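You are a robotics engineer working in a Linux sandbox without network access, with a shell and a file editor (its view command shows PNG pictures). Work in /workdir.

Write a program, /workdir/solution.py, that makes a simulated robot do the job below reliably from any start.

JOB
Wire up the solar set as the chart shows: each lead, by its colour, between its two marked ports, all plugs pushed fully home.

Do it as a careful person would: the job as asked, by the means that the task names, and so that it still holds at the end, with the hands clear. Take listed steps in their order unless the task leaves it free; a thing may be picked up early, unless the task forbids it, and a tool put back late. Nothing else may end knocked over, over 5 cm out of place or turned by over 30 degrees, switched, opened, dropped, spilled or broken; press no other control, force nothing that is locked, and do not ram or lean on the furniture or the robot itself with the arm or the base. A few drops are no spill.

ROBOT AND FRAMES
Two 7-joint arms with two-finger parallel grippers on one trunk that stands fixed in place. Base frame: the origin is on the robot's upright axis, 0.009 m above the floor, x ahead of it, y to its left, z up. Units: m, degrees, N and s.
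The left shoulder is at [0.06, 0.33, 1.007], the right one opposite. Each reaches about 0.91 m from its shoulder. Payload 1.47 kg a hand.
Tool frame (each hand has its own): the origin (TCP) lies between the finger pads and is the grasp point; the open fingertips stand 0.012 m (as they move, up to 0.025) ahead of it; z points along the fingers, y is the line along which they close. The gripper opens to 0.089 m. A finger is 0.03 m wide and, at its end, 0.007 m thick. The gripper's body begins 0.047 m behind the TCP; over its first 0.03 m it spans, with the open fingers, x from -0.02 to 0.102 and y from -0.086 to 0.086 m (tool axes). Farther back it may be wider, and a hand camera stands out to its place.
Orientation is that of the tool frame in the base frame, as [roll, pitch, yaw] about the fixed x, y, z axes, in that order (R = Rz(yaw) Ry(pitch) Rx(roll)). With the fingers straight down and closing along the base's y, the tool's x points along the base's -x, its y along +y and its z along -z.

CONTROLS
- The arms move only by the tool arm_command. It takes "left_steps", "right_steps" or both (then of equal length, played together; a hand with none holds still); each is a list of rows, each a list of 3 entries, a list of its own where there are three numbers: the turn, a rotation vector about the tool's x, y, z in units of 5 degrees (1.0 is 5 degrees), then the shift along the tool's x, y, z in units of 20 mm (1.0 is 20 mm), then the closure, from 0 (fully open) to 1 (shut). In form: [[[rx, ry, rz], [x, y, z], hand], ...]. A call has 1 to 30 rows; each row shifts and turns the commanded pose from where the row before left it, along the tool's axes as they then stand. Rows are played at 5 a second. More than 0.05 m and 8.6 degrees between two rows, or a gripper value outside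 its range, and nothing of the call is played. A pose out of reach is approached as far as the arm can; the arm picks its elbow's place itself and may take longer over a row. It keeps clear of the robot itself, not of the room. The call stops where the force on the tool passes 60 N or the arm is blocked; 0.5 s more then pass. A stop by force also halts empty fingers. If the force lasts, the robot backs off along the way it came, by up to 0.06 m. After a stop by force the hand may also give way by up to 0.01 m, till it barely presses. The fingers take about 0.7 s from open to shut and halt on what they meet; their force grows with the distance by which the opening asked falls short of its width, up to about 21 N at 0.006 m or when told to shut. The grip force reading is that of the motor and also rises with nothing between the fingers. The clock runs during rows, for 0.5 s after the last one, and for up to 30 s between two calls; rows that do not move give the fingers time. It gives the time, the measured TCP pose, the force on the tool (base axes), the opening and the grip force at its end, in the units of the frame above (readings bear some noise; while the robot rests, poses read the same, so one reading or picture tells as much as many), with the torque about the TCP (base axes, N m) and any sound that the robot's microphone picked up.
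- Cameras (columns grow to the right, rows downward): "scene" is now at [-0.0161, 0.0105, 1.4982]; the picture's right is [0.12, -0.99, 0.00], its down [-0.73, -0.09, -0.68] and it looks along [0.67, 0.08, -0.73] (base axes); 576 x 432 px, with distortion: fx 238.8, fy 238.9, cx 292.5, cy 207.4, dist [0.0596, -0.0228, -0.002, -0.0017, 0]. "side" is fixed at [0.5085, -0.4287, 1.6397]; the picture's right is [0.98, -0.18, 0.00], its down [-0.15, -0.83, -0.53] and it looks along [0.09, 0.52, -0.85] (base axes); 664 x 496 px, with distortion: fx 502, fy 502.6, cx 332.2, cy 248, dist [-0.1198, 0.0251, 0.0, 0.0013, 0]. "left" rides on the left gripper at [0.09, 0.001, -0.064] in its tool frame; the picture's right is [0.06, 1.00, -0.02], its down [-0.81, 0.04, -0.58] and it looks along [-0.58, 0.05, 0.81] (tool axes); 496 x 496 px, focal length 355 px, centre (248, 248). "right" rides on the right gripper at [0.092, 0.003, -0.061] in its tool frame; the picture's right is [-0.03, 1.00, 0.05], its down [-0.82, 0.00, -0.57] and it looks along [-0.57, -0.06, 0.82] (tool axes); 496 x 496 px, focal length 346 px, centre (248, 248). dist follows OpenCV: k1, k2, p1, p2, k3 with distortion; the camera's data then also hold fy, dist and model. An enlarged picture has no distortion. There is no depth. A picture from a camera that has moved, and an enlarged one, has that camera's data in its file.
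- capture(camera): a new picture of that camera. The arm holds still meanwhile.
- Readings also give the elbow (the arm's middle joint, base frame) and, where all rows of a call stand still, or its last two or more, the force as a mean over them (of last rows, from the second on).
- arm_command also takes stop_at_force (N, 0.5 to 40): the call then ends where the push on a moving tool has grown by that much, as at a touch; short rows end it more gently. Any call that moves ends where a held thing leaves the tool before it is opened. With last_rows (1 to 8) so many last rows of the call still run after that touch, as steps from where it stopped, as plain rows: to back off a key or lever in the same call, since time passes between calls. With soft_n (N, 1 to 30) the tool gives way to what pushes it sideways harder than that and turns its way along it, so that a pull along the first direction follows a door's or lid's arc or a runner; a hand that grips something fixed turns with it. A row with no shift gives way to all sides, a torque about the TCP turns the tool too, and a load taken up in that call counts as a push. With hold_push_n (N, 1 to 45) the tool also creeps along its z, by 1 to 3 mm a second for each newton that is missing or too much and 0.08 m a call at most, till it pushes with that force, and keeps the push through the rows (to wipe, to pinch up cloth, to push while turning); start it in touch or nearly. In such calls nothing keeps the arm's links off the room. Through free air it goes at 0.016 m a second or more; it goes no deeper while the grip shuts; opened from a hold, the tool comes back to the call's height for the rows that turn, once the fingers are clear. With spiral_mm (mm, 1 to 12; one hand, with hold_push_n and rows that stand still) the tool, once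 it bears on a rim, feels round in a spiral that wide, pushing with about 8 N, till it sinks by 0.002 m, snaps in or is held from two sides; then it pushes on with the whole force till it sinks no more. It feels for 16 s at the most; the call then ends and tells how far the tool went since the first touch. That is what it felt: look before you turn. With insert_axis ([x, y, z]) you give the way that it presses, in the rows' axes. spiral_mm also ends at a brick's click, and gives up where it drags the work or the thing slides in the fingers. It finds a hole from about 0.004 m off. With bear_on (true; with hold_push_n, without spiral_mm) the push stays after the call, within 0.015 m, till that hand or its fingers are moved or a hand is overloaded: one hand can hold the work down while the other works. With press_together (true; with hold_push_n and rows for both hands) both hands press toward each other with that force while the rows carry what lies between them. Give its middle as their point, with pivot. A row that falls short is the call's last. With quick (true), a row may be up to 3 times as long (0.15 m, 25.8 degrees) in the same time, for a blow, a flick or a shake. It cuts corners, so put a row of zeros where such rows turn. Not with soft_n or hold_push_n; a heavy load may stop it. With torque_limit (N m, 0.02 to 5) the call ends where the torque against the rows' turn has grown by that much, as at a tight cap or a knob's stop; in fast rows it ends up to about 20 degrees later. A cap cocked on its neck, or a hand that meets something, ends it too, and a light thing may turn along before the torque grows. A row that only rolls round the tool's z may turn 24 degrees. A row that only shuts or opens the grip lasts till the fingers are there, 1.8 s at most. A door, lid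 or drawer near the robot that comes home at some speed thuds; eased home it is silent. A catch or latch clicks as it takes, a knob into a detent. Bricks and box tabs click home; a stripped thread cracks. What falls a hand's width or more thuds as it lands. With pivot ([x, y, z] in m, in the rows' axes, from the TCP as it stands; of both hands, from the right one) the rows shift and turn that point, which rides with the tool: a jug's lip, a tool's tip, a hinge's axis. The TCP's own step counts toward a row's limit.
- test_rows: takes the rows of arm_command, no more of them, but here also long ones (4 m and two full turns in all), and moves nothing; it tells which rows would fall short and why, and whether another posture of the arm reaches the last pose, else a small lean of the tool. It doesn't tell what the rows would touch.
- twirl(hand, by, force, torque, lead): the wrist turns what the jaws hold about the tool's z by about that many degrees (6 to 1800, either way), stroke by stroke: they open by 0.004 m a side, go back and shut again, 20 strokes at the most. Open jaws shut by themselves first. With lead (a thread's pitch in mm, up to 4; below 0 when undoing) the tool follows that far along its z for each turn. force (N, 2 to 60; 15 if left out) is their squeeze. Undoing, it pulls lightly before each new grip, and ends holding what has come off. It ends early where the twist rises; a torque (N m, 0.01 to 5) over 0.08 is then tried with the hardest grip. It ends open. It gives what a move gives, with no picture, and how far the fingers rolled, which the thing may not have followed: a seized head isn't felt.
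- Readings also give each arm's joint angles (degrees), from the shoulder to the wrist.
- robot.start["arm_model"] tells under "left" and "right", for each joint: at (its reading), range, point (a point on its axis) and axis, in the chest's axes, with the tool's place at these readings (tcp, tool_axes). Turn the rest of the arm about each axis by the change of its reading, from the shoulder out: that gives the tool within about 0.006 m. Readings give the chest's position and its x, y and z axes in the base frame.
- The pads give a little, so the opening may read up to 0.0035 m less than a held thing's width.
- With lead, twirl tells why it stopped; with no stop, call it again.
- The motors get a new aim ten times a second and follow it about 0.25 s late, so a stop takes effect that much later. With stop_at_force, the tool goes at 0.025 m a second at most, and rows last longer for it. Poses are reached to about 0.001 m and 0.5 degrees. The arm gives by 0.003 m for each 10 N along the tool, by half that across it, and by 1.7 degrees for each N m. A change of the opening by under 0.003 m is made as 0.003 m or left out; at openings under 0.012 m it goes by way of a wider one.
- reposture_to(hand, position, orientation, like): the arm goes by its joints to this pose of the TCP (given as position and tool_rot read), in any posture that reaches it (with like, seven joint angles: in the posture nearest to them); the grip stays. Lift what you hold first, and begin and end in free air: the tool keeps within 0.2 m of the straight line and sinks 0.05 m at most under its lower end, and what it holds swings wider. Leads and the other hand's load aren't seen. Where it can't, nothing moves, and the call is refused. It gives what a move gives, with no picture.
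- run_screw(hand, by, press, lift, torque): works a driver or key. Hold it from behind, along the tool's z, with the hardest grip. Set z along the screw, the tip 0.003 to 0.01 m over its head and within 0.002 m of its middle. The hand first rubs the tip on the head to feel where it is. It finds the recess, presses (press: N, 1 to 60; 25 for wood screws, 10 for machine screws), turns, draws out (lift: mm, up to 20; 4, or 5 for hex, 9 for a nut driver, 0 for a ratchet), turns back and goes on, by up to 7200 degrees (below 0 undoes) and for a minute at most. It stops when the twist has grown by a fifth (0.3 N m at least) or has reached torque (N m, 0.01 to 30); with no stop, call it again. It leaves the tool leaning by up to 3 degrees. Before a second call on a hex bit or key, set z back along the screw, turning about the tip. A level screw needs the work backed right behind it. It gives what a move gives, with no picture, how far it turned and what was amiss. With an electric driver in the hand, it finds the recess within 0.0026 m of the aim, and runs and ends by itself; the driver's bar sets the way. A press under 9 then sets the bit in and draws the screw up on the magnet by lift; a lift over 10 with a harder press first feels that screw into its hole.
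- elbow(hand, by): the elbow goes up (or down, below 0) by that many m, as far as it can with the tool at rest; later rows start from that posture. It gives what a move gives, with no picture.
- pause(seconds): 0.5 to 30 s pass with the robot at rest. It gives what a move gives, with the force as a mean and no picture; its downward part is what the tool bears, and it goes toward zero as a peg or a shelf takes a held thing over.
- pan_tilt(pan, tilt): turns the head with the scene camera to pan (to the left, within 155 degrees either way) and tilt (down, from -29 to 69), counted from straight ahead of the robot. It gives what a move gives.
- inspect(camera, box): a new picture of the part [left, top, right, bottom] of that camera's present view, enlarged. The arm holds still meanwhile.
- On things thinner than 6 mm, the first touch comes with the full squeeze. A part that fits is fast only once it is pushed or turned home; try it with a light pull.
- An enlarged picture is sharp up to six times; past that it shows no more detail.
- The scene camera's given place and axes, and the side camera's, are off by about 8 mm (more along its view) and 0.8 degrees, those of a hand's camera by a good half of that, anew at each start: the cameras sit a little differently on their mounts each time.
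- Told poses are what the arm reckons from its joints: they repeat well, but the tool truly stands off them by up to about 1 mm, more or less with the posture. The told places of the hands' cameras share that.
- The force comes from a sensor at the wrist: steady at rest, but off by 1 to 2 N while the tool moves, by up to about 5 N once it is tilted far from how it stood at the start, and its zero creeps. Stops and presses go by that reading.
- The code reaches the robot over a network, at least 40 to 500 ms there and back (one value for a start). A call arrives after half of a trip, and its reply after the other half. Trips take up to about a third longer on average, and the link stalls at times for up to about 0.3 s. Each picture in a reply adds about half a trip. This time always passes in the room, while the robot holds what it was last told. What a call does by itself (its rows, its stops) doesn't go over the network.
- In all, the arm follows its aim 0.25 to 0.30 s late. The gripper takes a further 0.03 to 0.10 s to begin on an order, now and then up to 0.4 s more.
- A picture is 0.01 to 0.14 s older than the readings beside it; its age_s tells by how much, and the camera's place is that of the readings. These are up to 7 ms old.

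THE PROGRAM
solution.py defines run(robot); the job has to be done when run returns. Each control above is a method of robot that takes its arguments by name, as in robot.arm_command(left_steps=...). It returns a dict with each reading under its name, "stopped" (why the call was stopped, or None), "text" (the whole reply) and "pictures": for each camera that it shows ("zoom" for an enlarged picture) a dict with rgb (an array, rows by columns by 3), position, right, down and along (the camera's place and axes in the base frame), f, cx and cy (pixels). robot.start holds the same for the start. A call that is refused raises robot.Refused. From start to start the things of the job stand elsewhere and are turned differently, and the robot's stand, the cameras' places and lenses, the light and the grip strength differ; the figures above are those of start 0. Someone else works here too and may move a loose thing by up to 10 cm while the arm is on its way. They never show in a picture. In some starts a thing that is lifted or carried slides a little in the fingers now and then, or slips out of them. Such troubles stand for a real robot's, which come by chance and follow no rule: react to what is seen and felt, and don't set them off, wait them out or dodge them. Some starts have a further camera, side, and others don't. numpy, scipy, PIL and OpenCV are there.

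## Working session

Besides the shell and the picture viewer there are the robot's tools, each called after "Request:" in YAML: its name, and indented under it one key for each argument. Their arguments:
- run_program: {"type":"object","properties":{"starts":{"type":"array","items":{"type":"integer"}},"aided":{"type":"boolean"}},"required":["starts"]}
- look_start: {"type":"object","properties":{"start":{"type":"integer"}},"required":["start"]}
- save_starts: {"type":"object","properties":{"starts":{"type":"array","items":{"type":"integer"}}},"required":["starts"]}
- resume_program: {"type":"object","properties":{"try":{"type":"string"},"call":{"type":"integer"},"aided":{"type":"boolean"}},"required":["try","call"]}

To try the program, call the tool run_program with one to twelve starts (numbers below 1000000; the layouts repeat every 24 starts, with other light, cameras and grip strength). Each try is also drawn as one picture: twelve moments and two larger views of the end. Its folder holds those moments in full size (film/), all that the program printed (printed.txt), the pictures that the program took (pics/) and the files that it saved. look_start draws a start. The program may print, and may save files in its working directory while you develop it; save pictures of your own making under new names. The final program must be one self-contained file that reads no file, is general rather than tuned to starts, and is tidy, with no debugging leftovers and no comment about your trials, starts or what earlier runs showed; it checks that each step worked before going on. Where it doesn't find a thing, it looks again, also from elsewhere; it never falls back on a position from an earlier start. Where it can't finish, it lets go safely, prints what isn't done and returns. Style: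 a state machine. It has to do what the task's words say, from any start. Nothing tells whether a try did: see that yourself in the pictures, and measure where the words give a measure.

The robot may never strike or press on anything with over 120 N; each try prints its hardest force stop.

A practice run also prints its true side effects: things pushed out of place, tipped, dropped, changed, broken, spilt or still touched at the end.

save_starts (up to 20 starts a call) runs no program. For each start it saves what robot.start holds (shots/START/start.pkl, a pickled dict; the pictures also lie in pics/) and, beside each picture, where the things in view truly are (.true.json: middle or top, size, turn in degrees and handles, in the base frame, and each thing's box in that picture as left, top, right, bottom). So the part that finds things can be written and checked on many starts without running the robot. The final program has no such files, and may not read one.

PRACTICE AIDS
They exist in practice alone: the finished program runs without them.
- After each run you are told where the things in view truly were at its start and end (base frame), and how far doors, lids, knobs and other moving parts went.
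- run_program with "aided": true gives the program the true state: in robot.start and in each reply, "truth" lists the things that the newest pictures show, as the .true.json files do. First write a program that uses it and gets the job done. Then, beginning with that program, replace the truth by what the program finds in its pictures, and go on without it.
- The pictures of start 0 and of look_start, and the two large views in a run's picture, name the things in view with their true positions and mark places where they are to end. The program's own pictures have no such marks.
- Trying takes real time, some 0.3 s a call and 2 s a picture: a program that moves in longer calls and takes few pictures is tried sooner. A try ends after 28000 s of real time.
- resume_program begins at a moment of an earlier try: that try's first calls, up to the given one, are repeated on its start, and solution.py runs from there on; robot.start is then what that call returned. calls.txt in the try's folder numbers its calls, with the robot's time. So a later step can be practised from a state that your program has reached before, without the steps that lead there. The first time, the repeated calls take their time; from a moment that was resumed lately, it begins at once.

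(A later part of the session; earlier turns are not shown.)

```bash
cd /workdir && cat src/50*
```

```text
# ---------------------------------------------------------------- the bench and its survey

TILT = 45.0                 # of the fingers, when a plug is held for plugging in
PORT_RISE = 39 * MM         # of the ports over the table, until the table has been touched
DEVICE_HEIGHTS = {'SOLAR PANEL': 0.08, 'CHARGE CONTROLLER': 0.11, 'HOUSE BATTERY': 0.115,
                  'WEATHER RADIO': 0.19, 'CAMP LANTERN': 0.19, 'CABIN FAN': 0.19}

# Heading against the row, tilt, roll, distance, and the port's place in the picture.
CALIBRATION_LOOKS = [(0, 45, 0, 0.22, -24, -26), (-35, 45, 0, 0.20, -24, -26), (-30, 62, 15, 0.22, 20, -24),
                     (0, 62, 0, 0.25, 0, 2), (0, 62, 0, 0.22, 0, -27), (30, 62, -15, 0.22, -20, -24),
                     (35, 45, 0, 0.20, 24, -26), (0, 45, 0, 0.22, 24, -26), (0, 36, 0, 0.24, 0, -29)]
PORT_LOOKS = [(0, 45, 0, 0.20, 24, -27), (0, 45, 0, 0.20, -24, -27), (0, 55, 0, 0.21, 0, -27),
              (20, 55, 0, 0.24, -20, -24), (-20, 55, 0, 0.24, 20, -24)]


class Bench:
    """The robot at the table: knows the ports, and moves the arms about in the free air."""

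    def __init__(self, robot):
        self.robot = robot
        self.head = Camera(robot, 'scene')
        self.gaze = list(robot.start['head pan, tilt'])
        self.arms = [Arm(robot, 'left'), Arm(robot, 'right')]
        self.sightings = {arm: [] for arm in self.arms}
        self.ports = []
        self.middle = self.head.whole.on_plane(self.head.whole.centre, UP * WORK_HEIGHT)
        self.heading = heading_of(self.middle)
        self.table = WORK_HEIGHT - PORT_RISE
        self.table_edges = None     # right, left and front
        self.obstacles = None       # boxes that the hands keep clear of
        self.touches = []           # heights at which the fingers have met the table

    def spot(self, left, out, up=0.0):
        """The point that far left of the row's middle, out from the faces and over the table."""
        return at_height(self.middle + leftward(self.heading) * left - ahead(self.heading) * out, self.table + up)

    def left_of(self, points):
        return (points - self.middle) @ leftward(self.heading)

    def out_of(self, points):
        return (self.middle - points) @ ahead(self.heading)

    def in_row_measures(self, points):
        return np.stack([self.left_of(points), self.out_of(points), points[..., 2] - self.table], -1)

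    def boxes(self):
        """Lowest and highest (left, out, up) of each device and of each plug that is in its port."""
        boxes = []
        for device, height in DEVICE_HEIGHTS.items():
            lefts, outs, _ = self.in_row_measures(np.array([p.point for p in self.ports if p.device == device])).T
            boxes.append([(lefts.min() - 0.036, -0.1, 0), (lefts.max() + 0.036, outs.mean(), height)])
            if device == 'SOLAR PANEL':
                boxes.append([(lefts.min() - 0.085, -0.15, 0), (lefts.max() + 0.085, -0.03, 0.21)])
        for port in self.ports:
            if port.filled:
                boxes.append(self.in_row_measures(port.point) + [(-0.008, 0, -0.006), (0.008, 0.034, 0.006)])
        return np.array(boxes)

    def clearance(self, position, axes, opening):
        """The gap between a hand in this pose and the devices, their plugs and the chart behind them."""
        points = self.in_row_measures(position + hand_outline(opening) @ axes.T)[:, None]
        low, high = self.obstacles.transpose(1, 0, 2)
        beyond = np.maximum(low - points, points - high)
        gaps = np.linalg.norm(np.maximum(beyond, 0), axis=-1) + np.minimum(beyond.max(-1), 0)
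        return float(min(gaps.min(), points[..., 1].min() + 0.14))

    def table_margin(self, points):
        """How far points lie inside the table's edges."""
        right, left, front = self.table_edges
        lefts = self.left_of(points)
        return np.minimum(np.minimum(lefts - right, left - lefts), front - self.out_of(points))

    def top_view(self, views, middle, width, depth, step, sought=None):
        sheet = Sheet(middle, -leftward(self.heading), -ahead(self.heading), width, depth, step)
        eye, blind = views[0].origin, np.zeros(sheet.shape, np.uint8)
        for low, high in self.obstacles[self.obstacles[:, 1, 2] > middle[2] - self.table + 0.02]:
            high[2] = min(high[2], eye[2] - self.table - 0.02)
            corners = np.array([self.spot(*corner) for corner in itertools.product(*zip(low, high + MM))])
            shadow = eye + (corners - eye) * (middle[2] - eye[2]) / (corners[:, 2:] - eye[2])
            cv2.fillConvexPoly(blind, cv2.convexHull(np.int32(sheet.cell(shadow))), 1)
        return TopView(sheet, views, (blind == 0) & (self.table_margin(sheet.points) > 0), sought)

    def survey(self):
        """The whole table in front of the devices, as the head sees it with the arms out of the way."""
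        for arm in self.arms:
            self.park(arm)
        self.head.capture()
        views = [self.head.enlarge_about(self.spot(left, 0.1), 0.17) for left in (0.39, 0.13, -0.13, -0.39)]
        self.table_edges = self.table_edges or self.find_table_edges(views)
        return self.top_view(views, self.spot(0, 0.09, 5 * MM), 1.1, 0.28, MM)

    def survey_by_hand(self, left):
        """One stretch of the table, as a hand's camera sees it from above."""
        middle = self.spot(left, 0.08)
        arm = min(self.arms, key=lambda arm: level_distance(arm.kinematics.shoulder, middle))
        self.hover(arm, middle, tool_axes(self.heading, 15), 0.42)
        views = [arm.camera.enlarge_about(self.spot(left + side, 0.08), 0.14) for side in (0.13, -0.13)]
        return self.top_view(views, self.spot(0, 0.09, 5 * MM), 1.1, 0.28, MM)

    def find_table_edges(self, views):
        """Where the table's even shade ends to the right, to the left and in front."""
        sheet = Sheet(self.spot(0, 0.16), leftward(self.heading), -ahead(self.heading), 1.16, 0.28, 2 * MM)
        light = np.log(cv2.medianBlur(np.uint8(sheet.draw(views)[0].mean(-1)), 15) + 5.0)
        lefts, outs = self.left_of(sheet.points[0]), self.out_of(sheet.points[:, 0])
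        along_row, outward = np.median(light[outs < 0.15], 0), np.median(light[:, np.abs(lefts) < 0.35], 1)

        def edge(profile, places, beyond):
            steps = places[(np.abs(np.gradient(profile)) > 0.035) & (places > beyond)]
            return min(steps, default=places.max()) - 4 * MM

        return -edge(along_row, -lefts, 0.41), edge(along_row, lefts, 0.41), edge(outward, outs, 0.12)

    def hover(self, arm, point, axes, least_height):
        """Brings a hand's camera straight over a point, with the hand as nearly in these axes as it can be."""
        spot = point + ahead(self.heading) * min(self.out_of(point) - 0.03, 0)
        toward = heading_of(point - arm.kinematics.shoulder)
        others = [tool_axes(toward + turn, tilt) for turn in (0, 45, -45, 90, -90) for tilt in (52, 22)]
        for choice in [axes] + sorted(others, key=lambda other: np.linalg.norm(turn_between(axes, other))):
            for height in least_height + np.arange(4) * 0.04:
                stand = at_height(spot, self.table + height) - choice @ arm.camera.mount_origin
                if self.clearance(stand, choice, FULL_OPENING) > 0.012:
                    break
            if arm.kinematics.comfort(stand, choice) > 0 and self.fly(arm, stand, choice):
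                return
        raise Setback(f'the {arm.name} hand cannot get over the lead')

    def look_down(self, arm, colour, point, axes, height=0.23):
        """A close view from above of the lead that is thought to be at a point."""
        self.hover(arm, point, axes, height)
        view = arm.camera.enlarge_about(point, 0.07)
        return self.top_view([view], point + UP * MM, 0.12, 0.12, 0.35 * MM, colour)

    def parking_poses(self, arm, targets):
        """High poses for an idle arm; first those that leave the head's view of the targets free."""
        eye = self.head.whole.origin
        sights = np.array([unit(target - eye) for target in targets])
        poses = []
        for swing in (20, 10, 35, 0, 50):
            position = at_height(arm.kinematics.shoulder + ahead(arm.side * swing) * 0.41, 1.27)
            axes = tool_axes(arm.side * swing, 30)
            angles = arm.kinematics.elbow_up_angles(position, axes)
            if angles is not None:
                joints = np.vstack([arm.kinematics.forward(np.radians(angles))[2][[0, 2, 5, 6]], position])
                links = np.vstack([np.linspace(a, b, 5)[1:] for a, b in zip(joints, joints[1:])]) - eye
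                gap = np.sqrt(np.min(np.sum(links ** 2, 1)[:, None] - (links @ sights.T) ** 2))
                poses.append((min(gap, 0.11), position, axes))
        return [pose[1:] for pose in sorted(poses, key=lambda pose: -pose[0])]

    def rise(self, arm):
        """Takes the hand up and away from the devices."""
        if arm.aim[2] < self.table + 0.24:
            back = ahead(self.heading) * np.clip(0.09 - self.out_of(arm.aim), 0, 0.06)
            low = at_height(arm.aim - back / 3, max(arm.aim[2], self.table + 0.09))
            arm.follow([(low, arm.aim_axes), (at_height(arm.aim - back, self.table + 0.25), arm.aim_axes)], 0.015)

    def park(self, arm, targets=None):
        if arm.parked and targets is None:
            return
        self.rise(arm)
        usual = [self.spot(left, out) for left in (-0.47, 0, 0.52) for out in (0, 0.2)]
        poses = self.parking_poses(arm, targets or usual)
        if not any(arm.reposture(*pose) for pose in poses):
            arm.follow([(at_height(arm.aim, max(arm.aim[2], 1.1)), arm.aim_axes), poses[0]])
            arm.reposture(*poses[0])
        arm.parked = targets is None

    def way_to(self, arm, position, axes, opening):
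        """Poses that lead an empty hand to a pose, high enough to pass the devices."""
        for lift in (None, 0.12, 0.16, 0.2, 0.26):
            way = [(position, axes)]
            if lift:
                height = max(arm.aim[2], position[2], self.table + lift)
                way = [(at_height(arm.aim, height), arm.aim_axes), (at_height(position, height), axes)] + way
            gaps = [self.clearance(*pose, opening) for pose in arm.rows(way, 0.02, 10)[1]]
            if min(gaps) >= min(0.015, gaps[0], gaps[-1]):
                break
        return way

    def fly(self, arm, position, axes, opening=FULL_OPENING, onward=()):
        """Takes an empty hand to a pose over the table, in a posture that also reaches the onward poses."""
        if arm.kinematics.spare_reach(position, axes) < 3 * MM:
            return False
        for other in self.arms:
            if other is not arm:
                self.park(other)
        if abs(arm.width - opening) > 2 * MM:
            arm.set_opening(opening)
        parked = arm.aim[2] > self.table + 0.4
        for posture_at in ([] if parked else [None]) + [(position, axes), *onward[-1:]]:
            if posture_at:
                self.rise(arm)
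                above = posture_at[0] - ahead(self.heading) * max(0.06 - self.out_of(posture_at[0]), 0)
                arm.reposture(at_height(above, max(above[2], self.table + 0.29)), posture_at[1])
            way = self.way_to(arm, position, axes, opening)
            if arm.can_follow(way + list(onward)) and arm.follow(way):
                return bool(np.linalg.norm(arm.position - position) < 6 * MM)
        return False

    def turn_head(self, pan, tilt):
        self.robot.pan_tilt(pan=float(pan), tilt=float(tilt))

    def find_ports(self):
        for pan, tilt, sight in ((0, 0, None), (0, 5, -0.4), (0, -5, 0.4), (30, 0, None), (-30, 0, None)):
            if pan or tilt:
                self.turn_head(self.gaze[0] + pan, self.gaze[1] + tilt)
            for arm in self.arms:
                self.park(arm, sight and [self.spot(sight, 0)])
            for middle, heading in guess_rows(self.head.capture()) + [(self.middle, self.heading)]:
                views = [self.head.enlarge_about(middle + leftward(heading) * left, 0.16)
                         for left in (0.36, 0.12, -0.12, -0.36)]
                try:
                    self.ports = name_ports(views, middle, heading)
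                except Setback as setback:  # DBG
                    DBG.log(setback)  # DBG
                    continue  # DBG
                except Setback:
                    continue
                self.middle, self.heading = fit_row([port.point for port in self.ports])
                self.obstacles = self.boxes()
                return
        raise Setback('the ports were not found')

    def read_chart(self):
        for radius, up in ((0.3, 0.26), (0.25, 0.26), (0.36, 0.3), (0.28, 0.2)):
            for arm in self.arms:
                if radius != 0.3 or arm.side * self.heading > 20:
                    self.park(arm, [self.spot(left, -0.33, 0.4) for left in (-0.25, -0.1, 0.1, 0.25)])
            self.head.capture()
            try:
                return read_chart(self.head.enlarge_about(self.spot(0, -0.25, up), radius), self.ports)
            except Setback as setback:  # DBG
                DBG.log(setback)  # DBG
            except Setback:
                continue
        raise Setback('the chart could not be read')

    def look_at_port(self, arm, port, look, doubt):
        """Adds a sighting of the port by this hand's camera; tells whether that worked."""
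        turn, tilt, roll, distance, right, down = look
        guess = port.as_seen_by.get(arm, port.point)
        toward = np.clip(wrap(heading_of(guess - arm.kinematics.shoulder) - self.heading), -45, 45)
        for give in (0, 0.3, 0.6):
            axes = tool_axes(self.heading + turn + give * (toward - turn), tilt, roll)
            stand = arm.camera.stand_for(guess, axes, distance + give * 0.1, right, down)
            if arm.kinematics.spare_reach(stand, axes) > 0.015:
                break
        if not self.fly(arm, stand, axes):
            return False
        view = arm.camera.enlarge_about(guess, 1.3 * doubt + 0.012)
        pixel = sight_port(view, port, guess, self.heading, doubt)
        if pixel is None and doubt > 0.007: DBG.log('not sighted', port, look)  # DBG
        if pixel is not None:
            self.sightings[arm].append((port, view, pixel))
        return pixel is not None

    def shows_empty(self, arm, port):
        """Whether the opening of a port that this hand has measured can be seen, with no plug in it."""
        for look in PORT_LOOKS[:2]:
            if self.look_at_port(arm, port, look, 0.006):
                _, view, pixel = self.sightings[arm].pop()
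                if np.linalg.norm(sight_miss(view, pixel, port.as_seen_by[arm], arm.camera.fix)) < 2 * MM:
                    return True
        return False

    def calibrate(self, arm, port):
        """Finds how this hand's camera truly sits, from looks at one port out of many poses."""
        sightings = self.sightings[arm] = []
        arm.camera.fix = np.zeros(6)
        for look in ((0, 55, 0, 0.3, 14, -20), (0, 55, 0, 0.3, -14, -20), (20, 55, 0, 0.34, 0, -20),
                     (-20, 55, 0, 0.34, 0, -20)):
            if len(sightings) < 2:
                self.look_at_port(arm, port, look, 0.045)
        if len(sightings) < 2:
            raise Setback(f'the {arm.name} hand did not see the port {port}')
        port.as_seen_by[arm] = meeting_point([view.ray(pixel) for _, view, pixel in sightings])
        if np.linalg.norm(port.as_seen_by[arm] - port.point) > 0.08:
            del port.as_seen_by[arm]
            raise Setback(f'the {arm.name} hand mistook the port {port}')
        self.update_row()
        for look in CALIBRATION_LOOKS:
            self.look_at_port(arm, port, look, 0.012)
        if len(sightings) < 6:
            raise Setback(f'the {arm.name} hand got too few looks at the port {port}')
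        self.adjust(arm)

    def see_to_camera(self, arm, attempt):
        """Calibrates a hand's camera unless that is done; each attempt takes another port for it."""
        if len(self.sightings[arm]) < 6:
            by_reach = sorted((port for port in self.ports if not port.filled),
                              key=lambda port: abs(level_distance(port.point, arm.kinematics.shoulder) - 0.7))
            self.calibrate(arm, by_reach[attempt % len(by_reach)])

    def measure(self, arm, port):
        """Measures a port with the hand that is to plug into it."""
        self.see_to_camera(arm, port.attempts)
        known = len(self.sightings[arm])
        for look in PORT_LOOKS:
            if self.looks_at(arm, port) < 2:
                self.look_at_port(arm, port, look, 0.014)
        if len(self.sightings[arm]) > known:
            self.adjust(arm)
        if self.looks_at(arm, port) < 2:
            raise Setback(f'the port {port} could not be measured')

    def looks_at(self, arm, port):
        return sum(seen is port for seen, _, _ in self.sightings[arm])

    def adjust(self, arm):
        sightings = self.sightings[arm]
        fix, places, misses = adjust_camera(sightings)
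        while misses.max() > 2 * MM:
            DBG.log('drop sighting', misses * 1000)  # DBG
            del sightings[misses.argmax()]
            fix, places, misses = adjust_camera(sightings)
        if len(sightings) < 6 or np.any(np.abs(fix) > 4 * HAND_CAMERA_DOUBT):
            sightings.clear()
            raise Setback(f'the looks of the {arm.name} hand do not agree')
        arm.camera.fix = fix
        for port, place in places.items():
            if self.looks_at(arm, port) >= 2:
                port.as_seen_by[arm] = place
        DBG.log('adjust', arm.name, (arm.camera.fix * 1000).round(1), 'miss %.2f %.2f' % (misses.mean() * 1000, misses.max() * 1000), port.label, place)  # DBG
        self.update_row()

    def update_row(self):
        """Brings the head's camera, and the ports that only it has seen, in line with the hands."""
        measured = [port for port in self.ports if port.as_seen_by]
        for port in measured:
            port.point = np.mean(list(port.as_seen_by.values()), 0)
        likely_fix = np.array([8 * MM, 8 * MM, 14 * MM, 0.014, 0.014, 0.014])
        self.head.fix = least_squares(lambda fix: np.concatenate(
            [sight_miss(*port.sighting, port.point, fix) / MM for port in measured] + [fix / likely_fix]),
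            np.zeros(6), x_scale=MM).x
        height = np.median([port.point[2] for port in measured])
        for port in self.ports:
            if not port.as_seen_by:
                view, pixel = port.sighting
                port.point = view.correct(self.head.fix).on_plane(pixel, UP * height)
        self.middle, self.heading = fit_row([port.point for port in self.ports])
        self.table = np.median(self.touches or [height - PORT_RISE])
        self.obstacles = self.boxes()
```

```bash
cd /workdir && cat src/60*
```

```text
# ---------------------------------------------------------------- planning grips

SHOULDER_LEAD = 24.5 * MM   # of a held plug's body ahead of the heel, so that the toe stays off the face
HEEL_GAP = 0.5 * MM         # between the heel and the table while the fingers shut
DRAW_BACK = 0.035           # by which a plug is drawn out from under, or off, another lead
CROWDED = 25                # square mm of other leads under the fingers that rule out a grip


@dataclass(eq=False)
class Grip:
    arm: Arm
    position: np.ndarray    # of the TCP with the fingers on the table
    axes: np.ndarray
    opening: float
    cost: float = 0.0
    crowd: float = 0.0      # square mm of other leads under the fingers
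    crossed: bool = False   # another lead passes over or under the plug's front
    raised: bool = False    # the fingers are to shut above the cords that lie beside a plug


def socket_pose(bench, port, out=0.0, up=0.0):
    """About where the hand stands with a plug's body that far out from its port and over it."""
    axes = tool_axes(bench.heading, TILT)
    return port.point - ahead(bench.heading) * (SHOULDER_LEAD + out) + UP * (up - 5 * MM) - axes @ HEEL, axes


def plug_pose(bench, plug, skew=0.0):
    """The hand's pose to take a plug from behind; the pads turn a plug that lies askew to them."""
    axes = tool_axes(plug.heading + skew, TILT)
    heel = plug.point(plug.length / 2 - SHOULDER_LEAD) + leftward(plug.heading) * -4 * MM * np.radians(skew)
    return at_height(heel, bench.table) - axes @ HEEL, axes


def plug_grip(bench, view, arm, plug, port):
    """The best grip with which this arm can take a plug straight to its port, or None."""
    others, width = other_colours(plug.colour), PLUG_SIZES[port.kind][0]
    if plug.colour == 'black':
        width = float(np.clip(plug.width, width, 17 * MM))
    area = functools.partial(view.area, point=plug.middle, heading=plug.heading, alongs=range(-20, -3))
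    crossed = area(others, alongs=range(-3, 30), lefts=range(-11, 12)) > 8
    draws = [np.zeros(3), -ahead(plug.heading) * DRAW_BACK][:1 + crossed]
    if min(bench.table_margin(plug.point(-0.01) + draw) for draw in draws) < 2 * MM:
        return None
    beside = int((width + view.smear(plug.middle, leftward(plug.heading), 12 * MM)) / 2 / MM) + 3
    grips = []
    for skew, play in itertools.product((0, 10, -10, 20, -20), (11 * MM, 6.5 * MM)):
        position, axes = plug_pose(bench, plug, skew)
        opening = width + play + 0.25 * MM * abs(skew)
        poses = [(position + draw, axes) for draw in draws]
        comfort = min(arm.kinematics.comfort(*pose) for pose in poses + [socket_pose(bench, port, -0.015)])
        if comfort > 0 and min(bench.clearance(*pose, opening) for pose in poses) > 3 * MM:
            half = int(opening / 2 / MM) + 8
            crowd = area(others, lefts=range(-half, half + 1)) + sum(
                area([plug.colour], lefts=side) for side in (range(beside, half), range(1 - half, 1 - beside)))
            cost = abs(skew) / 20 + (play < 10 * MM) * 0.5 + min(crowd / 20, 3) + crossed + max(0.08 - comfort, 0) * 25
            grips.append(Grip(arm, position, axes, opening, cost, crowd, crossed))
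    return min(grips, key=lambda grip: grip.cost, default=None)


def drag_grip(bench, view, arms, colour, point, heading, thickness):
    """The best grip on a lead where it passes a point in this heading, or None.

    Close to the devices the hand only fits in askew; the heels then turn the lead as they shut."""
    if bench.table_margin(point) < 5 * MM:
        return None
    leans, on_plug = [(20, 0), (0, 0), (40, 0), (40, 20), (55, 20)], thickness > 2 * CORD_WIDTH
    if not on_plug:
        leans += [(45, 35), (45, 45), (55, 45), (55, 55)]
    grips = []
    for turn, side, (tilt, skew) in itertools.product((0, 180), (1, -1), leans):
        way, opening = heading + turn + side * skew, thickness + (13 + skew / 8) * MM
        axes = tool_axes(way, tilt)
        position = at_height(point - axes @ (HEEL if tilt else (HEEL + TOE) / 2), bench.table - (axes @ HEEL)[2])
        if (side < 0 and skew == 0) or bench.clearance(position, axes, opening) < 3 * MM:
            continue
        half = int(opening / 2 / MM) + 9
        under = range(-17, 18, 2) if tilt == 0 else range(-6, 24, 2) if tilt == 20 else range(-10, 14, 2)
        crowd = view.area(other_colours(colour), point, way, under, range(-half, half + 1))
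        raised = on_plug and crowd > 10
        unease = min(crowd / 60, 2) + 0.5 + tilt / 30 if raised else min(crowd / 20, 6) + abs(tilt - 20) / 60
        for arm in arms:
            comfort = arm.kinematics.comfort(position, axes)
            awkward = abs(wrap(way - heading_of(point - arm.kinematics.shoulder)))
            cost = unease + (skew / 45) ** 2 + max(0.08 - comfort, 0) * 25 + max(awkward - 90, 0) / 60
            if comfort > 0.01:
                grips.append(Grip(arm, position, axes, opening, cost, crowd, raised=raised))
    return min(grips, key=lambda grip: grip.cost, default=None)


def trailed(line, shift):
    """Where the points of a limp cord end up when its last point is drawn along a shift."""
    line = line.copy()
    lengths = np.linalg.norm(np.diff(line, axis=0), axis=1)
    for _ in range(8):
        line[-1] += shift / 8
        for i in range(len(line) - 2, -1, -1):
            line[i] = line[i + 1] + unit(line[i] - line[i + 1]) * lengths[i]
    return line


def hindrance(line, plugs):
    """How much a cord along this line is in the way of the fingers that are to take these plugs."""
    cost = 0.0
    for plug in plugs:
        gaps = np.linalg.norm((line[:, None] - plug.point(np.array([0.005, -0.015, -0.04])))[..., :2], axis=-1).min(0)
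        cost += np.max(np.clip(2 - gaps / 0.017, 0, 1) * (1, 1, 0.5))
    return float(cost)


def resting_cost(bench, view, plug, port):
    """How badly a place suits a plug that is to be taken from there to its port."""
    pose, socket = plug_pose(bench, plug), socket_pose(bench, port)
    comfort = max(min(arm.kinematics.comfort(*pose), arm.kinematics.comfort(*socket) * 10) for arm in bench.arms)
    crowd = view.area(other_colours(plug.colour), plug.middle, plug.heading, range(-28, 33, 3), range(-24, 25, 3))
    return (max(0.018 - bench.clearance(*pose, 0.025), 0) * 150 + max(0.04 - comfort, 0) * 100
            + max(0.045 - bench.table_margin(plug.middle), 0) * 150 + crowd / 70)


def end_plug(colour, line):
    """The plug with which a lead along this line begins."""
    return Plug(colour, line[0] + unit(line[1] - line[0]) * BODY_LENGTH / 2, heading_of(line[0] - line[1]))


def following(line):
    """The share of a sideways move of a cord's first point that each of its points makes."""
    return np.clip(1 - np.arange(len(line)) * CORD_STEP / 0.25, 0, 1)[:, None]


def shoved(line, shift):
    """Where a springy cord ends up when its first point is shifted: it bends sideways, but passes a push on."""
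    along = unit(line[min(40, len(line) - 1)] - line[0])
    push = along * max(shift @ along, 0)
    return line + push + following(line) * (shift - push)


def nears_edge(bench, line, moved):
    """Whether a move takes a cord to the table's edge, or the plug at its end close to it."""
    margin = np.where(np.arange(len(line)) < len(line) - 8, 0.006, 0.025)
    return np.any(bench.table_margin(moved) < np.minimum(bench.table_margin(line) - 2 * MM, margin))


def best_drag(bench, view, port, tail, rest, tether, others, chance):
    """Cost, shift and turn for the hand that holds the last point of a lead's tail, to bring its plug into the open.

    `rest` is the lead beyond the hold, `tether` the place where that is fast, if it is."""
    hold = tail[-1]
    links = tail[np.unique(np.linspace(0, len(tail) - 1, max(len(tail) // 6, 2)).astype(int))]
    to_port = wrap(bench.heading - heading_of(links[0] - links[1]))
    hindrance_now = hindrance(np.vstack([tail, rest]), others)
    best = (np.inf, np.zeros(3), 0.0)
    for left, out in itertools.product(np.arange(-0.12, 0.121, 0.03), np.arange(0.055, 0.176, 0.02)):
        goal = at_height(bench.spot(bench.left_of(hold) + left, out), hold[2])
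        shift = goal - hold
        if bench.table_margin(goal) < 0.02 or not 0.02 < np.linalg.norm(shift) < 0.135:
            continue
        if tether is not None and level_distance(goal, tether) > max(0.85 * len(rest) * CORD_STEP,
                                                                     level_distance(hold, tether)):
            continue
        limp, beyond = trailed(links, shift), shoved(rest, shift)
        slack = level_distance(beyond[-1], rest[-1])
        if tether is not None:      # the slack has nowhere to go but outward
            share = np.linspace(0, 1, len(rest))[:, None]
            beyond += (rest[-1] - beyond[-1]) * share - ahead(bench.heading) * 0.6 * slack * np.sin(np.pi * share)
        brushed = view.sheet.read(view.hanging, np.linspace(hold, goal, 12)).mean()
        hugging = np.clip((0.045 - bench.out_of(limp)) / 0.03, 0, 1).sum()
        base = (np.linalg.norm(shift) * (6 + 50 * brushed) + 8 * slack + 0.7 * hugging
                + 1.5 * (hindrance(np.vstack([limp, beyond]), others) - hindrance_now) + chance())
        for turn in (0.0, float(np.clip(to_port, -35, 35))):
            stiff = goal + Rotation.from_euler('z', turn, degrees=True).apply(links - hold)
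            swung = beyond + np.radians(turn) * np.cross(UP, beyond - goal) * following(rest)
            if (nears_edge(bench, rest, beyond) or nears_edge(bench, rest, swung)
                    or nears_edge(bench, tail[::-1], shoved(tail[::-1], shift))):
                continue
            cost = base + abs(turn) / 200
            for line in (stiff if len(tail) < 40 else limp, limp if len(tail) > 12 else links + shift):
                plug = end_plug(port.colour, line)
                cost += resting_cost(bench, view, plug, port) / 2 + level_distance(plug.middle, port.point)
            best = min(best, (cost, shift, turn), key=lambda option: option[0])
    return best


def best_clearing(bench, line, index, plug, others, chance):
    """Cost, shift and turn for the hand that holds a lead at one of its points, to take it off another's plug."""
    bulge = np.exp(-0.5 * ((np.arange(len(line)) - index) * CORD_STEP / 0.06) ** 2)[:, None]
    across = heading_of(line[index + 2] - line[index - 2]) + 90
    best = (np.inf, np.zeros(3), 0.0)
    for turn, length in itertools.product((-30, 0, 30, 150, 180, 210), (0.035, 0.05)):
        shift = ahead(across + turn) * length
        moved = line + bulge * shift
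        if bench.out_of(moved[index]) > 0.05 and not nears_edge(bench, line, moved):
            stretch = np.linalg.norm(np.diff(moved, axis=0), axis=1).sum() - (len(line) - 1) * CORD_STEP
            cost = 1.5 * hindrance(moved, [plug]) + hindrance(moved, others) - hindrance(line, others)
            best = min(best, (cost + 30 * max(stretch, 0) + chance(), shift, 0.0), key=lambda option: option[0])
    return best
```

```bash
cd /workdir && sed -n 1,300p src/70*
```

```text
# ---------------------------------------------------------------- the state machine

MOST_ATTEMPTS = 20          # for one port, pulling its lead into the open included
HARDEST_PUSH = 44.0         # N


@dataclass(eq=False)
class Errand:
    """The plug that is being dealt with."""
    port: Port
    grip: Grip
    plug: Plug = None
    hold: np.ndarray = None      # where the fingers are to take hold
    dragged: str = ''            # for a drag: the colour of the lead that is to be moved
    drag: tuple = None           # and the shift and turn that it is to get
    shoulder: np.ndarray = None  # of a held plug: the middle of its body's front, in tool axes
    gap: float = 0.0             # between the body of a plug in its port and the device's face
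    presses: int = 0             # that the plug has got from behind

    @property
    def arm(self):
        return self.grip.arm


class Wiring:
    """Each state is a method that does one step, checks it and returns the next state."""

    def __init__(self, robot):
        self.bench = Bench(robot)
        self.errand = None
        self.view = None
        self.loose = {}          # for each colour, its plugs that lie on the table
        self.cords = {}          # and, once it is plugged in, its lead from there on
        self.failures = []       # errands that went wrong
        self.crowded = set()     # ports whose plugs have had no room for the fingers since a lead was last moved
        self.to_check = []       # ports whose plugs are to be looked at next
        self.checked = set()     # ports that have been looked at since a lead was last moved
        self.further_looks = 0
        self.dice = np.random.default_rng(0)

    def run(self):
        state = self.find_ports
        while state:
            DBG.log('>>', state.__name__, self.errand and (str(self.errand.port), self.errand.arm.name) if state.__name__ in ('take_plug', 'drag_lead') else '')  # DBG
            try:
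                state = state()
            except (Setback, self.bench.robot.Refused) as setback:
                DBG.log('SETBACK', setback)  # DBG
                if not self.errand:
                    print(f'Giving up: {setback}.')
                state = self.recover if self.errand else self.finish if state != self.finish else None

    # ------------------------------------------------------------ looking and choosing

    def find_ports(self):
        self.bench.find_ports()
        return self.read_chart

    def read_chart(self):
        self.bench.read_chart()
        return self.measure_row

    def measure_row(self):
        """Measures the outermost ports from close by, which also lines up the head's camera."""
        bench = self.bench
        by_place = sorted(bench.ports, key=lambda port: bench.left_of(port.point))
        for end in (by_place[:4], by_place[:-5:-1]):
            for port in end:
                pose = socket_pose(bench, port)
                with contextlib.suppress(Setback):
                    bench.measure(max(bench.arms, key=lambda arm: arm.kinematics.comfort(*pose)), port)
                    break
                DBG.log('SETBACK measure_row', port)  # DBG
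        if not any(port.as_seen_by for port in bench.ports):
            raise Setback('no port could be measured')
        return self.survey

    def survey(self):
        self.errand = None
        return self.take_stock(self.bench.survey())

    def look_again(self):
        """Looks from a hand for a lead that the head has found no way to take."""
        bench = self.bench
        ports = [port for port in bench.ports if not port.filled]
        rounds, which = divmod(self.further_looks, len(ports))
        self.further_looks += 1
        left = np.clip(bench.left_of(ports[which].point) + (0, 0.15, -0.15)[rounds % 3], -0.3, 0.3)
        with contextlib.suppress(Setback):
            return self.take_stock(bench.survey_by_hand(left))
        return self.survey

    def take_stock(self, view):
        """Finds the leads in a view of the table; a loose plug too many casts doubt on those that are plugged in."""
        self.view = view
        for colour in COLOURS:
            plugs = view.plugs(colour)
            filled = [port for port in self.bench.ports if port.colour == colour and port.filled]
            self.loose[colour] = plugs[:2 - len(filled)]
            if sum(plug.score > 0.85 for plug in plugs) + len(filled) > 2:
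                self.to_check += [port for port in filled if port not in self.checked.union(self.to_check)]
            if filled:
                self.cords[colour] = view.hanging_cord(colour, [port.point for port in filled], self.loose[colour])
        DBG.survey(self)  # DBG
        return self.next_check if self.to_check else self.choose

    def open_ports(self, colour):
        return [port for port in self.bench.ports if port.colour == colour and not port.filled]

    def partner(self, port):
        return next(other for other in self.bench.ports if other.colour == port.colour and other is not port)

    def lead_ends(self, colour):
        """For each open port of a lead: the port, its plug, and the lead from that end on."""
        ports, plugs = self.open_ports(colour), self.loose[colour]
        if len(ports) < 2:
            cords = [self.cords[colour][::-1]] * len(ports)
        else:
            cords = [self.view.cord(colour, plug.point(BODY_LENGTH / 2)) for plug in plugs] or [self.view.cord(colour)]
            cords = (cords + [cords[0][::-1]])[:2]
        ends = [(plug or end_plug(colour, cord[::4]), cord) for plug, cord in itertools.zip_longest(plugs, cords)
                if plug or len(cord) > 4]
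        if colour == 'black' and len(plugs) == 2:
            ports.sort(key=lambda port: PLUG_SIZES[port.kind][0])
            ends.sort(key=lambda end: end[0].width)
        else:
            ports.sort(key=lambda port: self.bench.left_of(port.point))
            ends.sort(key=lambda end: self.bench.left_of(end[0].middle))
        return [(port, *end) for port, end in zip(ports, ends)]

    def choose(self):
        """Picks a plug to pull out of a corner before other leads cover it, or else the easiest to plug in."""
        bench, errands = self.bench, []
        for port, plug, cord in (end for colour in COLOURS for end in self.lead_ends(colour)):
            if port.attempts < MOST_ATTEMPTS:
                errands += (self.plug_errands(port, plug, cord)
                            or self.drag_errands(port, plug, cord) + self.clearing_errands(port, plug))
        DBG.log('choose', [(e.port.colour, e.port.label, e.arm.name[0], 'T' if not e.dragged else 'P' if e.plug else e.dragged[:3], round(float(e.grip.cost), 1)) for e in errands])  # DBG
        if errands:
            self.errand = min(errands, key=lambda errand: errand.grip.cost + 0.4 * errand.port.attempts)
            self.errand.port.attempts += 1
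            self.checked.clear()
            return self.drag_lead if self.errand.dragged else self.measure_port
        if self.further_looks < 8 and any(not port.filled and port.attempts < MOST_ATTEMPTS for port in bench.ports):
            return self.look_again
        self.to_check = sorted((port for port in bench.ports if port.filled and port not in self.checked),
                               key=lambda port: (port.plugged_by.side, bench.left_of(port.point)))
        return self.next_check if self.to_check else self.finish

    def plug_errands(self, port, plug, cord):
        """Ways to take a plug straight to its port."""
        errands = []
        for arm in self.bench.arms:
            failures = self.failures_at(port, arm, plug.middle)
            grip = failures < 2 and port not in self.crowded and plug_grip(self.bench, self.view, arm, plug, port)
            if grip:
                uncalibrated = not self.bench.sightings[arm]
                grip.cost += self.order_cost(port) + self.aftermath(port, plug, cord) + 2 * failures + uncalibrated
                errands.append(Errand(port, grip, plug, plug.middle))
        return errands

    def failures_at(self, port, arm, place, dragged=''):
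        return sum((errand.port, errand.arm, errand.dragged) == (port, arm, dragged)
                   and level_distance(errand.hold, place) < 0.02 for errand in self.failures)

    def order_cost(self, port):
        """Higher for a lead that will hang around others which are not yet done."""
        low, high = sorted(self.bench.left_of(end.point) for end in (port, self.partner(port)))
        return 6 * len({other.colour for other in self.bench.ports
                        if not other.filled and low < self.bench.left_of(other.point) < high})

    def aftermath(self, port, plug, cord):
        """Higher for a move that shoves slack across the table, buries the other end or covers other plugs."""
        bench, outward, partner = self.bench, -ahead(self.bench.heading), self.partner(port)
        far_end, cost = partner.point, 0.0
        if not partner.filled and len(cord) > 30:
            links = cord[:14:-4]
            drawn = trailed(links, at_height(port.point + outward * 0.075 - links[-1], 0))
            before, after = (resting_cost(bench, self.view, end_plug(port.colour, line), partner)
                             for line in (links, drawn))
            slack = level_distance(plug.middle, cord[-1]) - level_distance(port.point + outward * 0.07, cord[-1])
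            far_end, cost = drawn[0], 20 * max(slack - 0.05, 0) + 0.5 * np.clip(after - before, 0, 5)
        bow = 0.17 if partner.filled else 0.11
        corners = [port.point, port.point + outward * bow, far_end + outward * bow * partner.filled, far_end]
        t = np.linspace(0, 1, 40)[:, None]
        curve = np.hstack([(1 - t) ** 3, 3 * t * (1 - t) ** 2, 3 * t ** 2 * (1 - t), t ** 3]) @ corners
        return cost + 3.5 * hindrance(curve, self.other_plugs(port.colour))

    def other_plugs(self, *colours):
        return [plug for colour in COLOURS if colour not in colours for plug in self.loose[colour]]

    def chance(self, port):
        """A random cost that grows with the attempts, so that what has not helped is not done over and over."""
        return self.dice.random() * 0.2 * port.attempts

    def drag_errands(self, port, plug, cord):
        """Ways to take hold of a lead near a plug that cannot be taken where it lies, and to move it."""
        bench, partner, chance = self.bench, self.partner(port), functools.partial(self.chance, port)
        holds = [(cord[:i + 1], heading_of(cord[i - 2] - cord[i + 2]), CORD_WIDTH)
                 for i in range(9 if plug.score else 3, len(cord) - 8, 2) if cord[i, 2] < bench.table + 0.015]
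        if len(cord) > 8:
            body = plug.point(np.array([BODY_LENGTH / 2, -2 * MM]))
            holds.insert(0, (body, plug.heading, PLUG_SIZES[port.kind][0]))
        grips = []
        for tail, heading, thickness in holds:
            if len(tail) > 44 and len(grips) > 2:
                break
            grip = drag_grip(bench, self.view, bench.arms, port.colour, tail[-1], heading, thickness)
            if grip:
                grip.cost += 1.2 + len(tail) / 12 + chance()
                grip.cost += 2 * self.failures_at(port, grip.arm, tail[-1], port.colour)
                grips.append((grip, tail))
        cornered = plug.score and not any(plug_grip(bench, self.view, arm, plug, port) for arm in bench.arms)
        errands = []
        for grip, tail in sorted(grips, key=lambda option: option[0].cost)[:3]:
            cost, *drag = best_drag(bench, self.view, port, tail, cord[len(tail) + 1:],
                                    partner.point if partner.filled else None, self.other_plugs(port.colour), chance)
            if cornered and port.attempts < 5 and grip.crowd < CROWDED:
                grip.cost = (grip.cost + cost) / 5 - 3
            else:
                grip.cost += cost + self.order_cost(port)
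            if cost < np.inf:
                errands.append(Errand(port, grip, plug if len(tail) == 2 else None, tail[-1], port.colour, drag))
        return errands

    def clearing_errands(self, port, plug):
        """Ways to move other leads off a plug."""
        bench, chance, errands = self.bench, functools.partial(self.chance, port), []
        for colour in other_colours(port.colour):
            line = self.cords[colour] if len(self.open_ports(colour)) < 2 else self.view.cord(colour)
            if len(line) < 20 or hindrance(line, [plug]) < 1:
                continue
            options = [(drag_grip(bench, self.view, bench.arms, colour, line[i], heading_of(line[i - 2] - line[i + 2]),
                                  CORD_WIDTH), i) for i in range(10, len(line) - 10, 2)
                       if level_distance(line[i], plug.middle) < 0.07]
            for grip, i in sorted((option for option in options if option[0]), key=lambda option: option[0].cost)[:5]:
                cost, *drag = best_clearing(bench, line, i, plug, self.other_plugs(colour, port.colour), chance)
                grip.cost += 5 + cost + 2 * self.failures_at(port, grip.arm, line[i], colour) + self.order_cost(port)
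                if cost < np.inf:
                    errands.append(Errand(port, grip, None, line[i], colour, drag))
        return errands

    # ------------------------------------------------------------ handling a lead

    def lower_onto(self, grip, onward, highest):
        """Brings the open fingers down until they touch, `highest` over the table at most; gives that height."""
        bench, arm = self.bench, grip.arm
        if not bench.fly(arm, grip.position + UP * 0.05, grip.axes, grip.opening, [(grip.position, grip.axes)] + onward):
            raise Setback(f'the {arm.name} arm cannot follow the way')
        if arm.move(grip.position + UP * 0.016, stop_at_force=5):
            arm.settle(arm.aim, 0.7 * MM)
            arm.move(arm.aim - UP * 0.022, stride=1.2 * MM, stop_at_force=3)
        touch = (arm.position + arm.axes @ HEEL)[2]
        DBG.log('touch', (touch - self.bench.table) * 1000, touch, arm.force, bool(arm.stopped))  # DBG
        if not arm.stopped or touch - bench.table > highest:
            raise Setback('the fingers did not come down on the table')
        rise = max(bench.table + CORD_WIDTH - touch, 0.5 * MM) if grip.raised else 0.0
        arm.move(at_height(arm.aim, arm.position[2] + HEEL_GAP + rise))
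        return touch

    def drag_lead(self):
        """Takes hold of a lead and moves it, so that a plug comes to lie in the open."""
        bench, errand, arm, colour = self.bench, self.errand, self.errand.arm, self.errand.dragged
        bench.see_to_camera(arm, errand.port.attempts)
        hold = errand.hold
        axes = tool_axes(heading_of(errand.grip.axes[:, 0]), 35)
        if errand.plug:
            view, plug = self.look_at_plug(axes)
            holds = [(plug.point(along * MM), plug.heading, max(plug.width, 0.011)) for along in (-4, 4, 10)]
        else:
            view = bench.look_down(arm, colour, hold, axes)
            cord = view.cord(colour)
            holds = [(cord[i], heading_of(cord[i - 2] - cord[i + 2]), CORD_WIDTH) for i in range(2, len(cord) - 2)
                     if level_distance(cord[i], hold) < 0.014]
            DBG.near(self, view, [])  # DBG
        grips = [(drag_grip(bench, view, [arm], colour, *hold), *hold) for hold in holds]
        grips = [option for option in grips if option[0]]
        if not grips:
            raise Setback(f'the {colour} lead cannot be taken where it was seen')
        grip, point, heading, _ = min(grips, key=lambda option: option[0].cost + 10 * level_distance(option[1], hold))
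        errand.grip = grip
        shift, turn = errand.drag
        skew = wrap(2 * (heading_of(grip.axes[:, 0]) - heading)) / 2
        swing = Rotation.from_euler('z', np.clip(turn - skew, -55, 55), degrees=True).as_matrix()
        goal = point + shift + swing @ (grip.position - point) + UP * (3 * MM + CORD_WIDTH * grip.raised)
        axes = swing @ grip.axes
        while bench.clearance(goal, axes, grip.opening) < 8 * MM:
            goal -= ahead(bench.heading) * 5 * MM
        lift = UP * 0.014
        way = [(grip.position + lift, grip.axes), ((grip.position + goal) / 2 + lift, grip.axes), (goal + lift, axes)]
        DBG.log('drag', colour, bool(errand.plug), grip.raised, bench.in_row_measures(point), bench.in_row_measures(point + shift), 'turn %.0f skew %.0f tilt %.0f crowd %.0f' % (turn, skew, np.degrees(np.arccos(-grip.axes[2, 2])), grip.crowd))  # DBG
        self.lower_onto(grip, way, 9 * MM)
        arm.set_opening(0)
        DBG.log('drag width', arm.width, arm.force)  # DBG
        if arm.width < 0.8 * MM:
            raise Setback(f'the fingers missed the {colour} lead')
        arm.move(arm.aim + UP * 3 * MM)
        if not arm.follow(way, stop_at_force=7):
```

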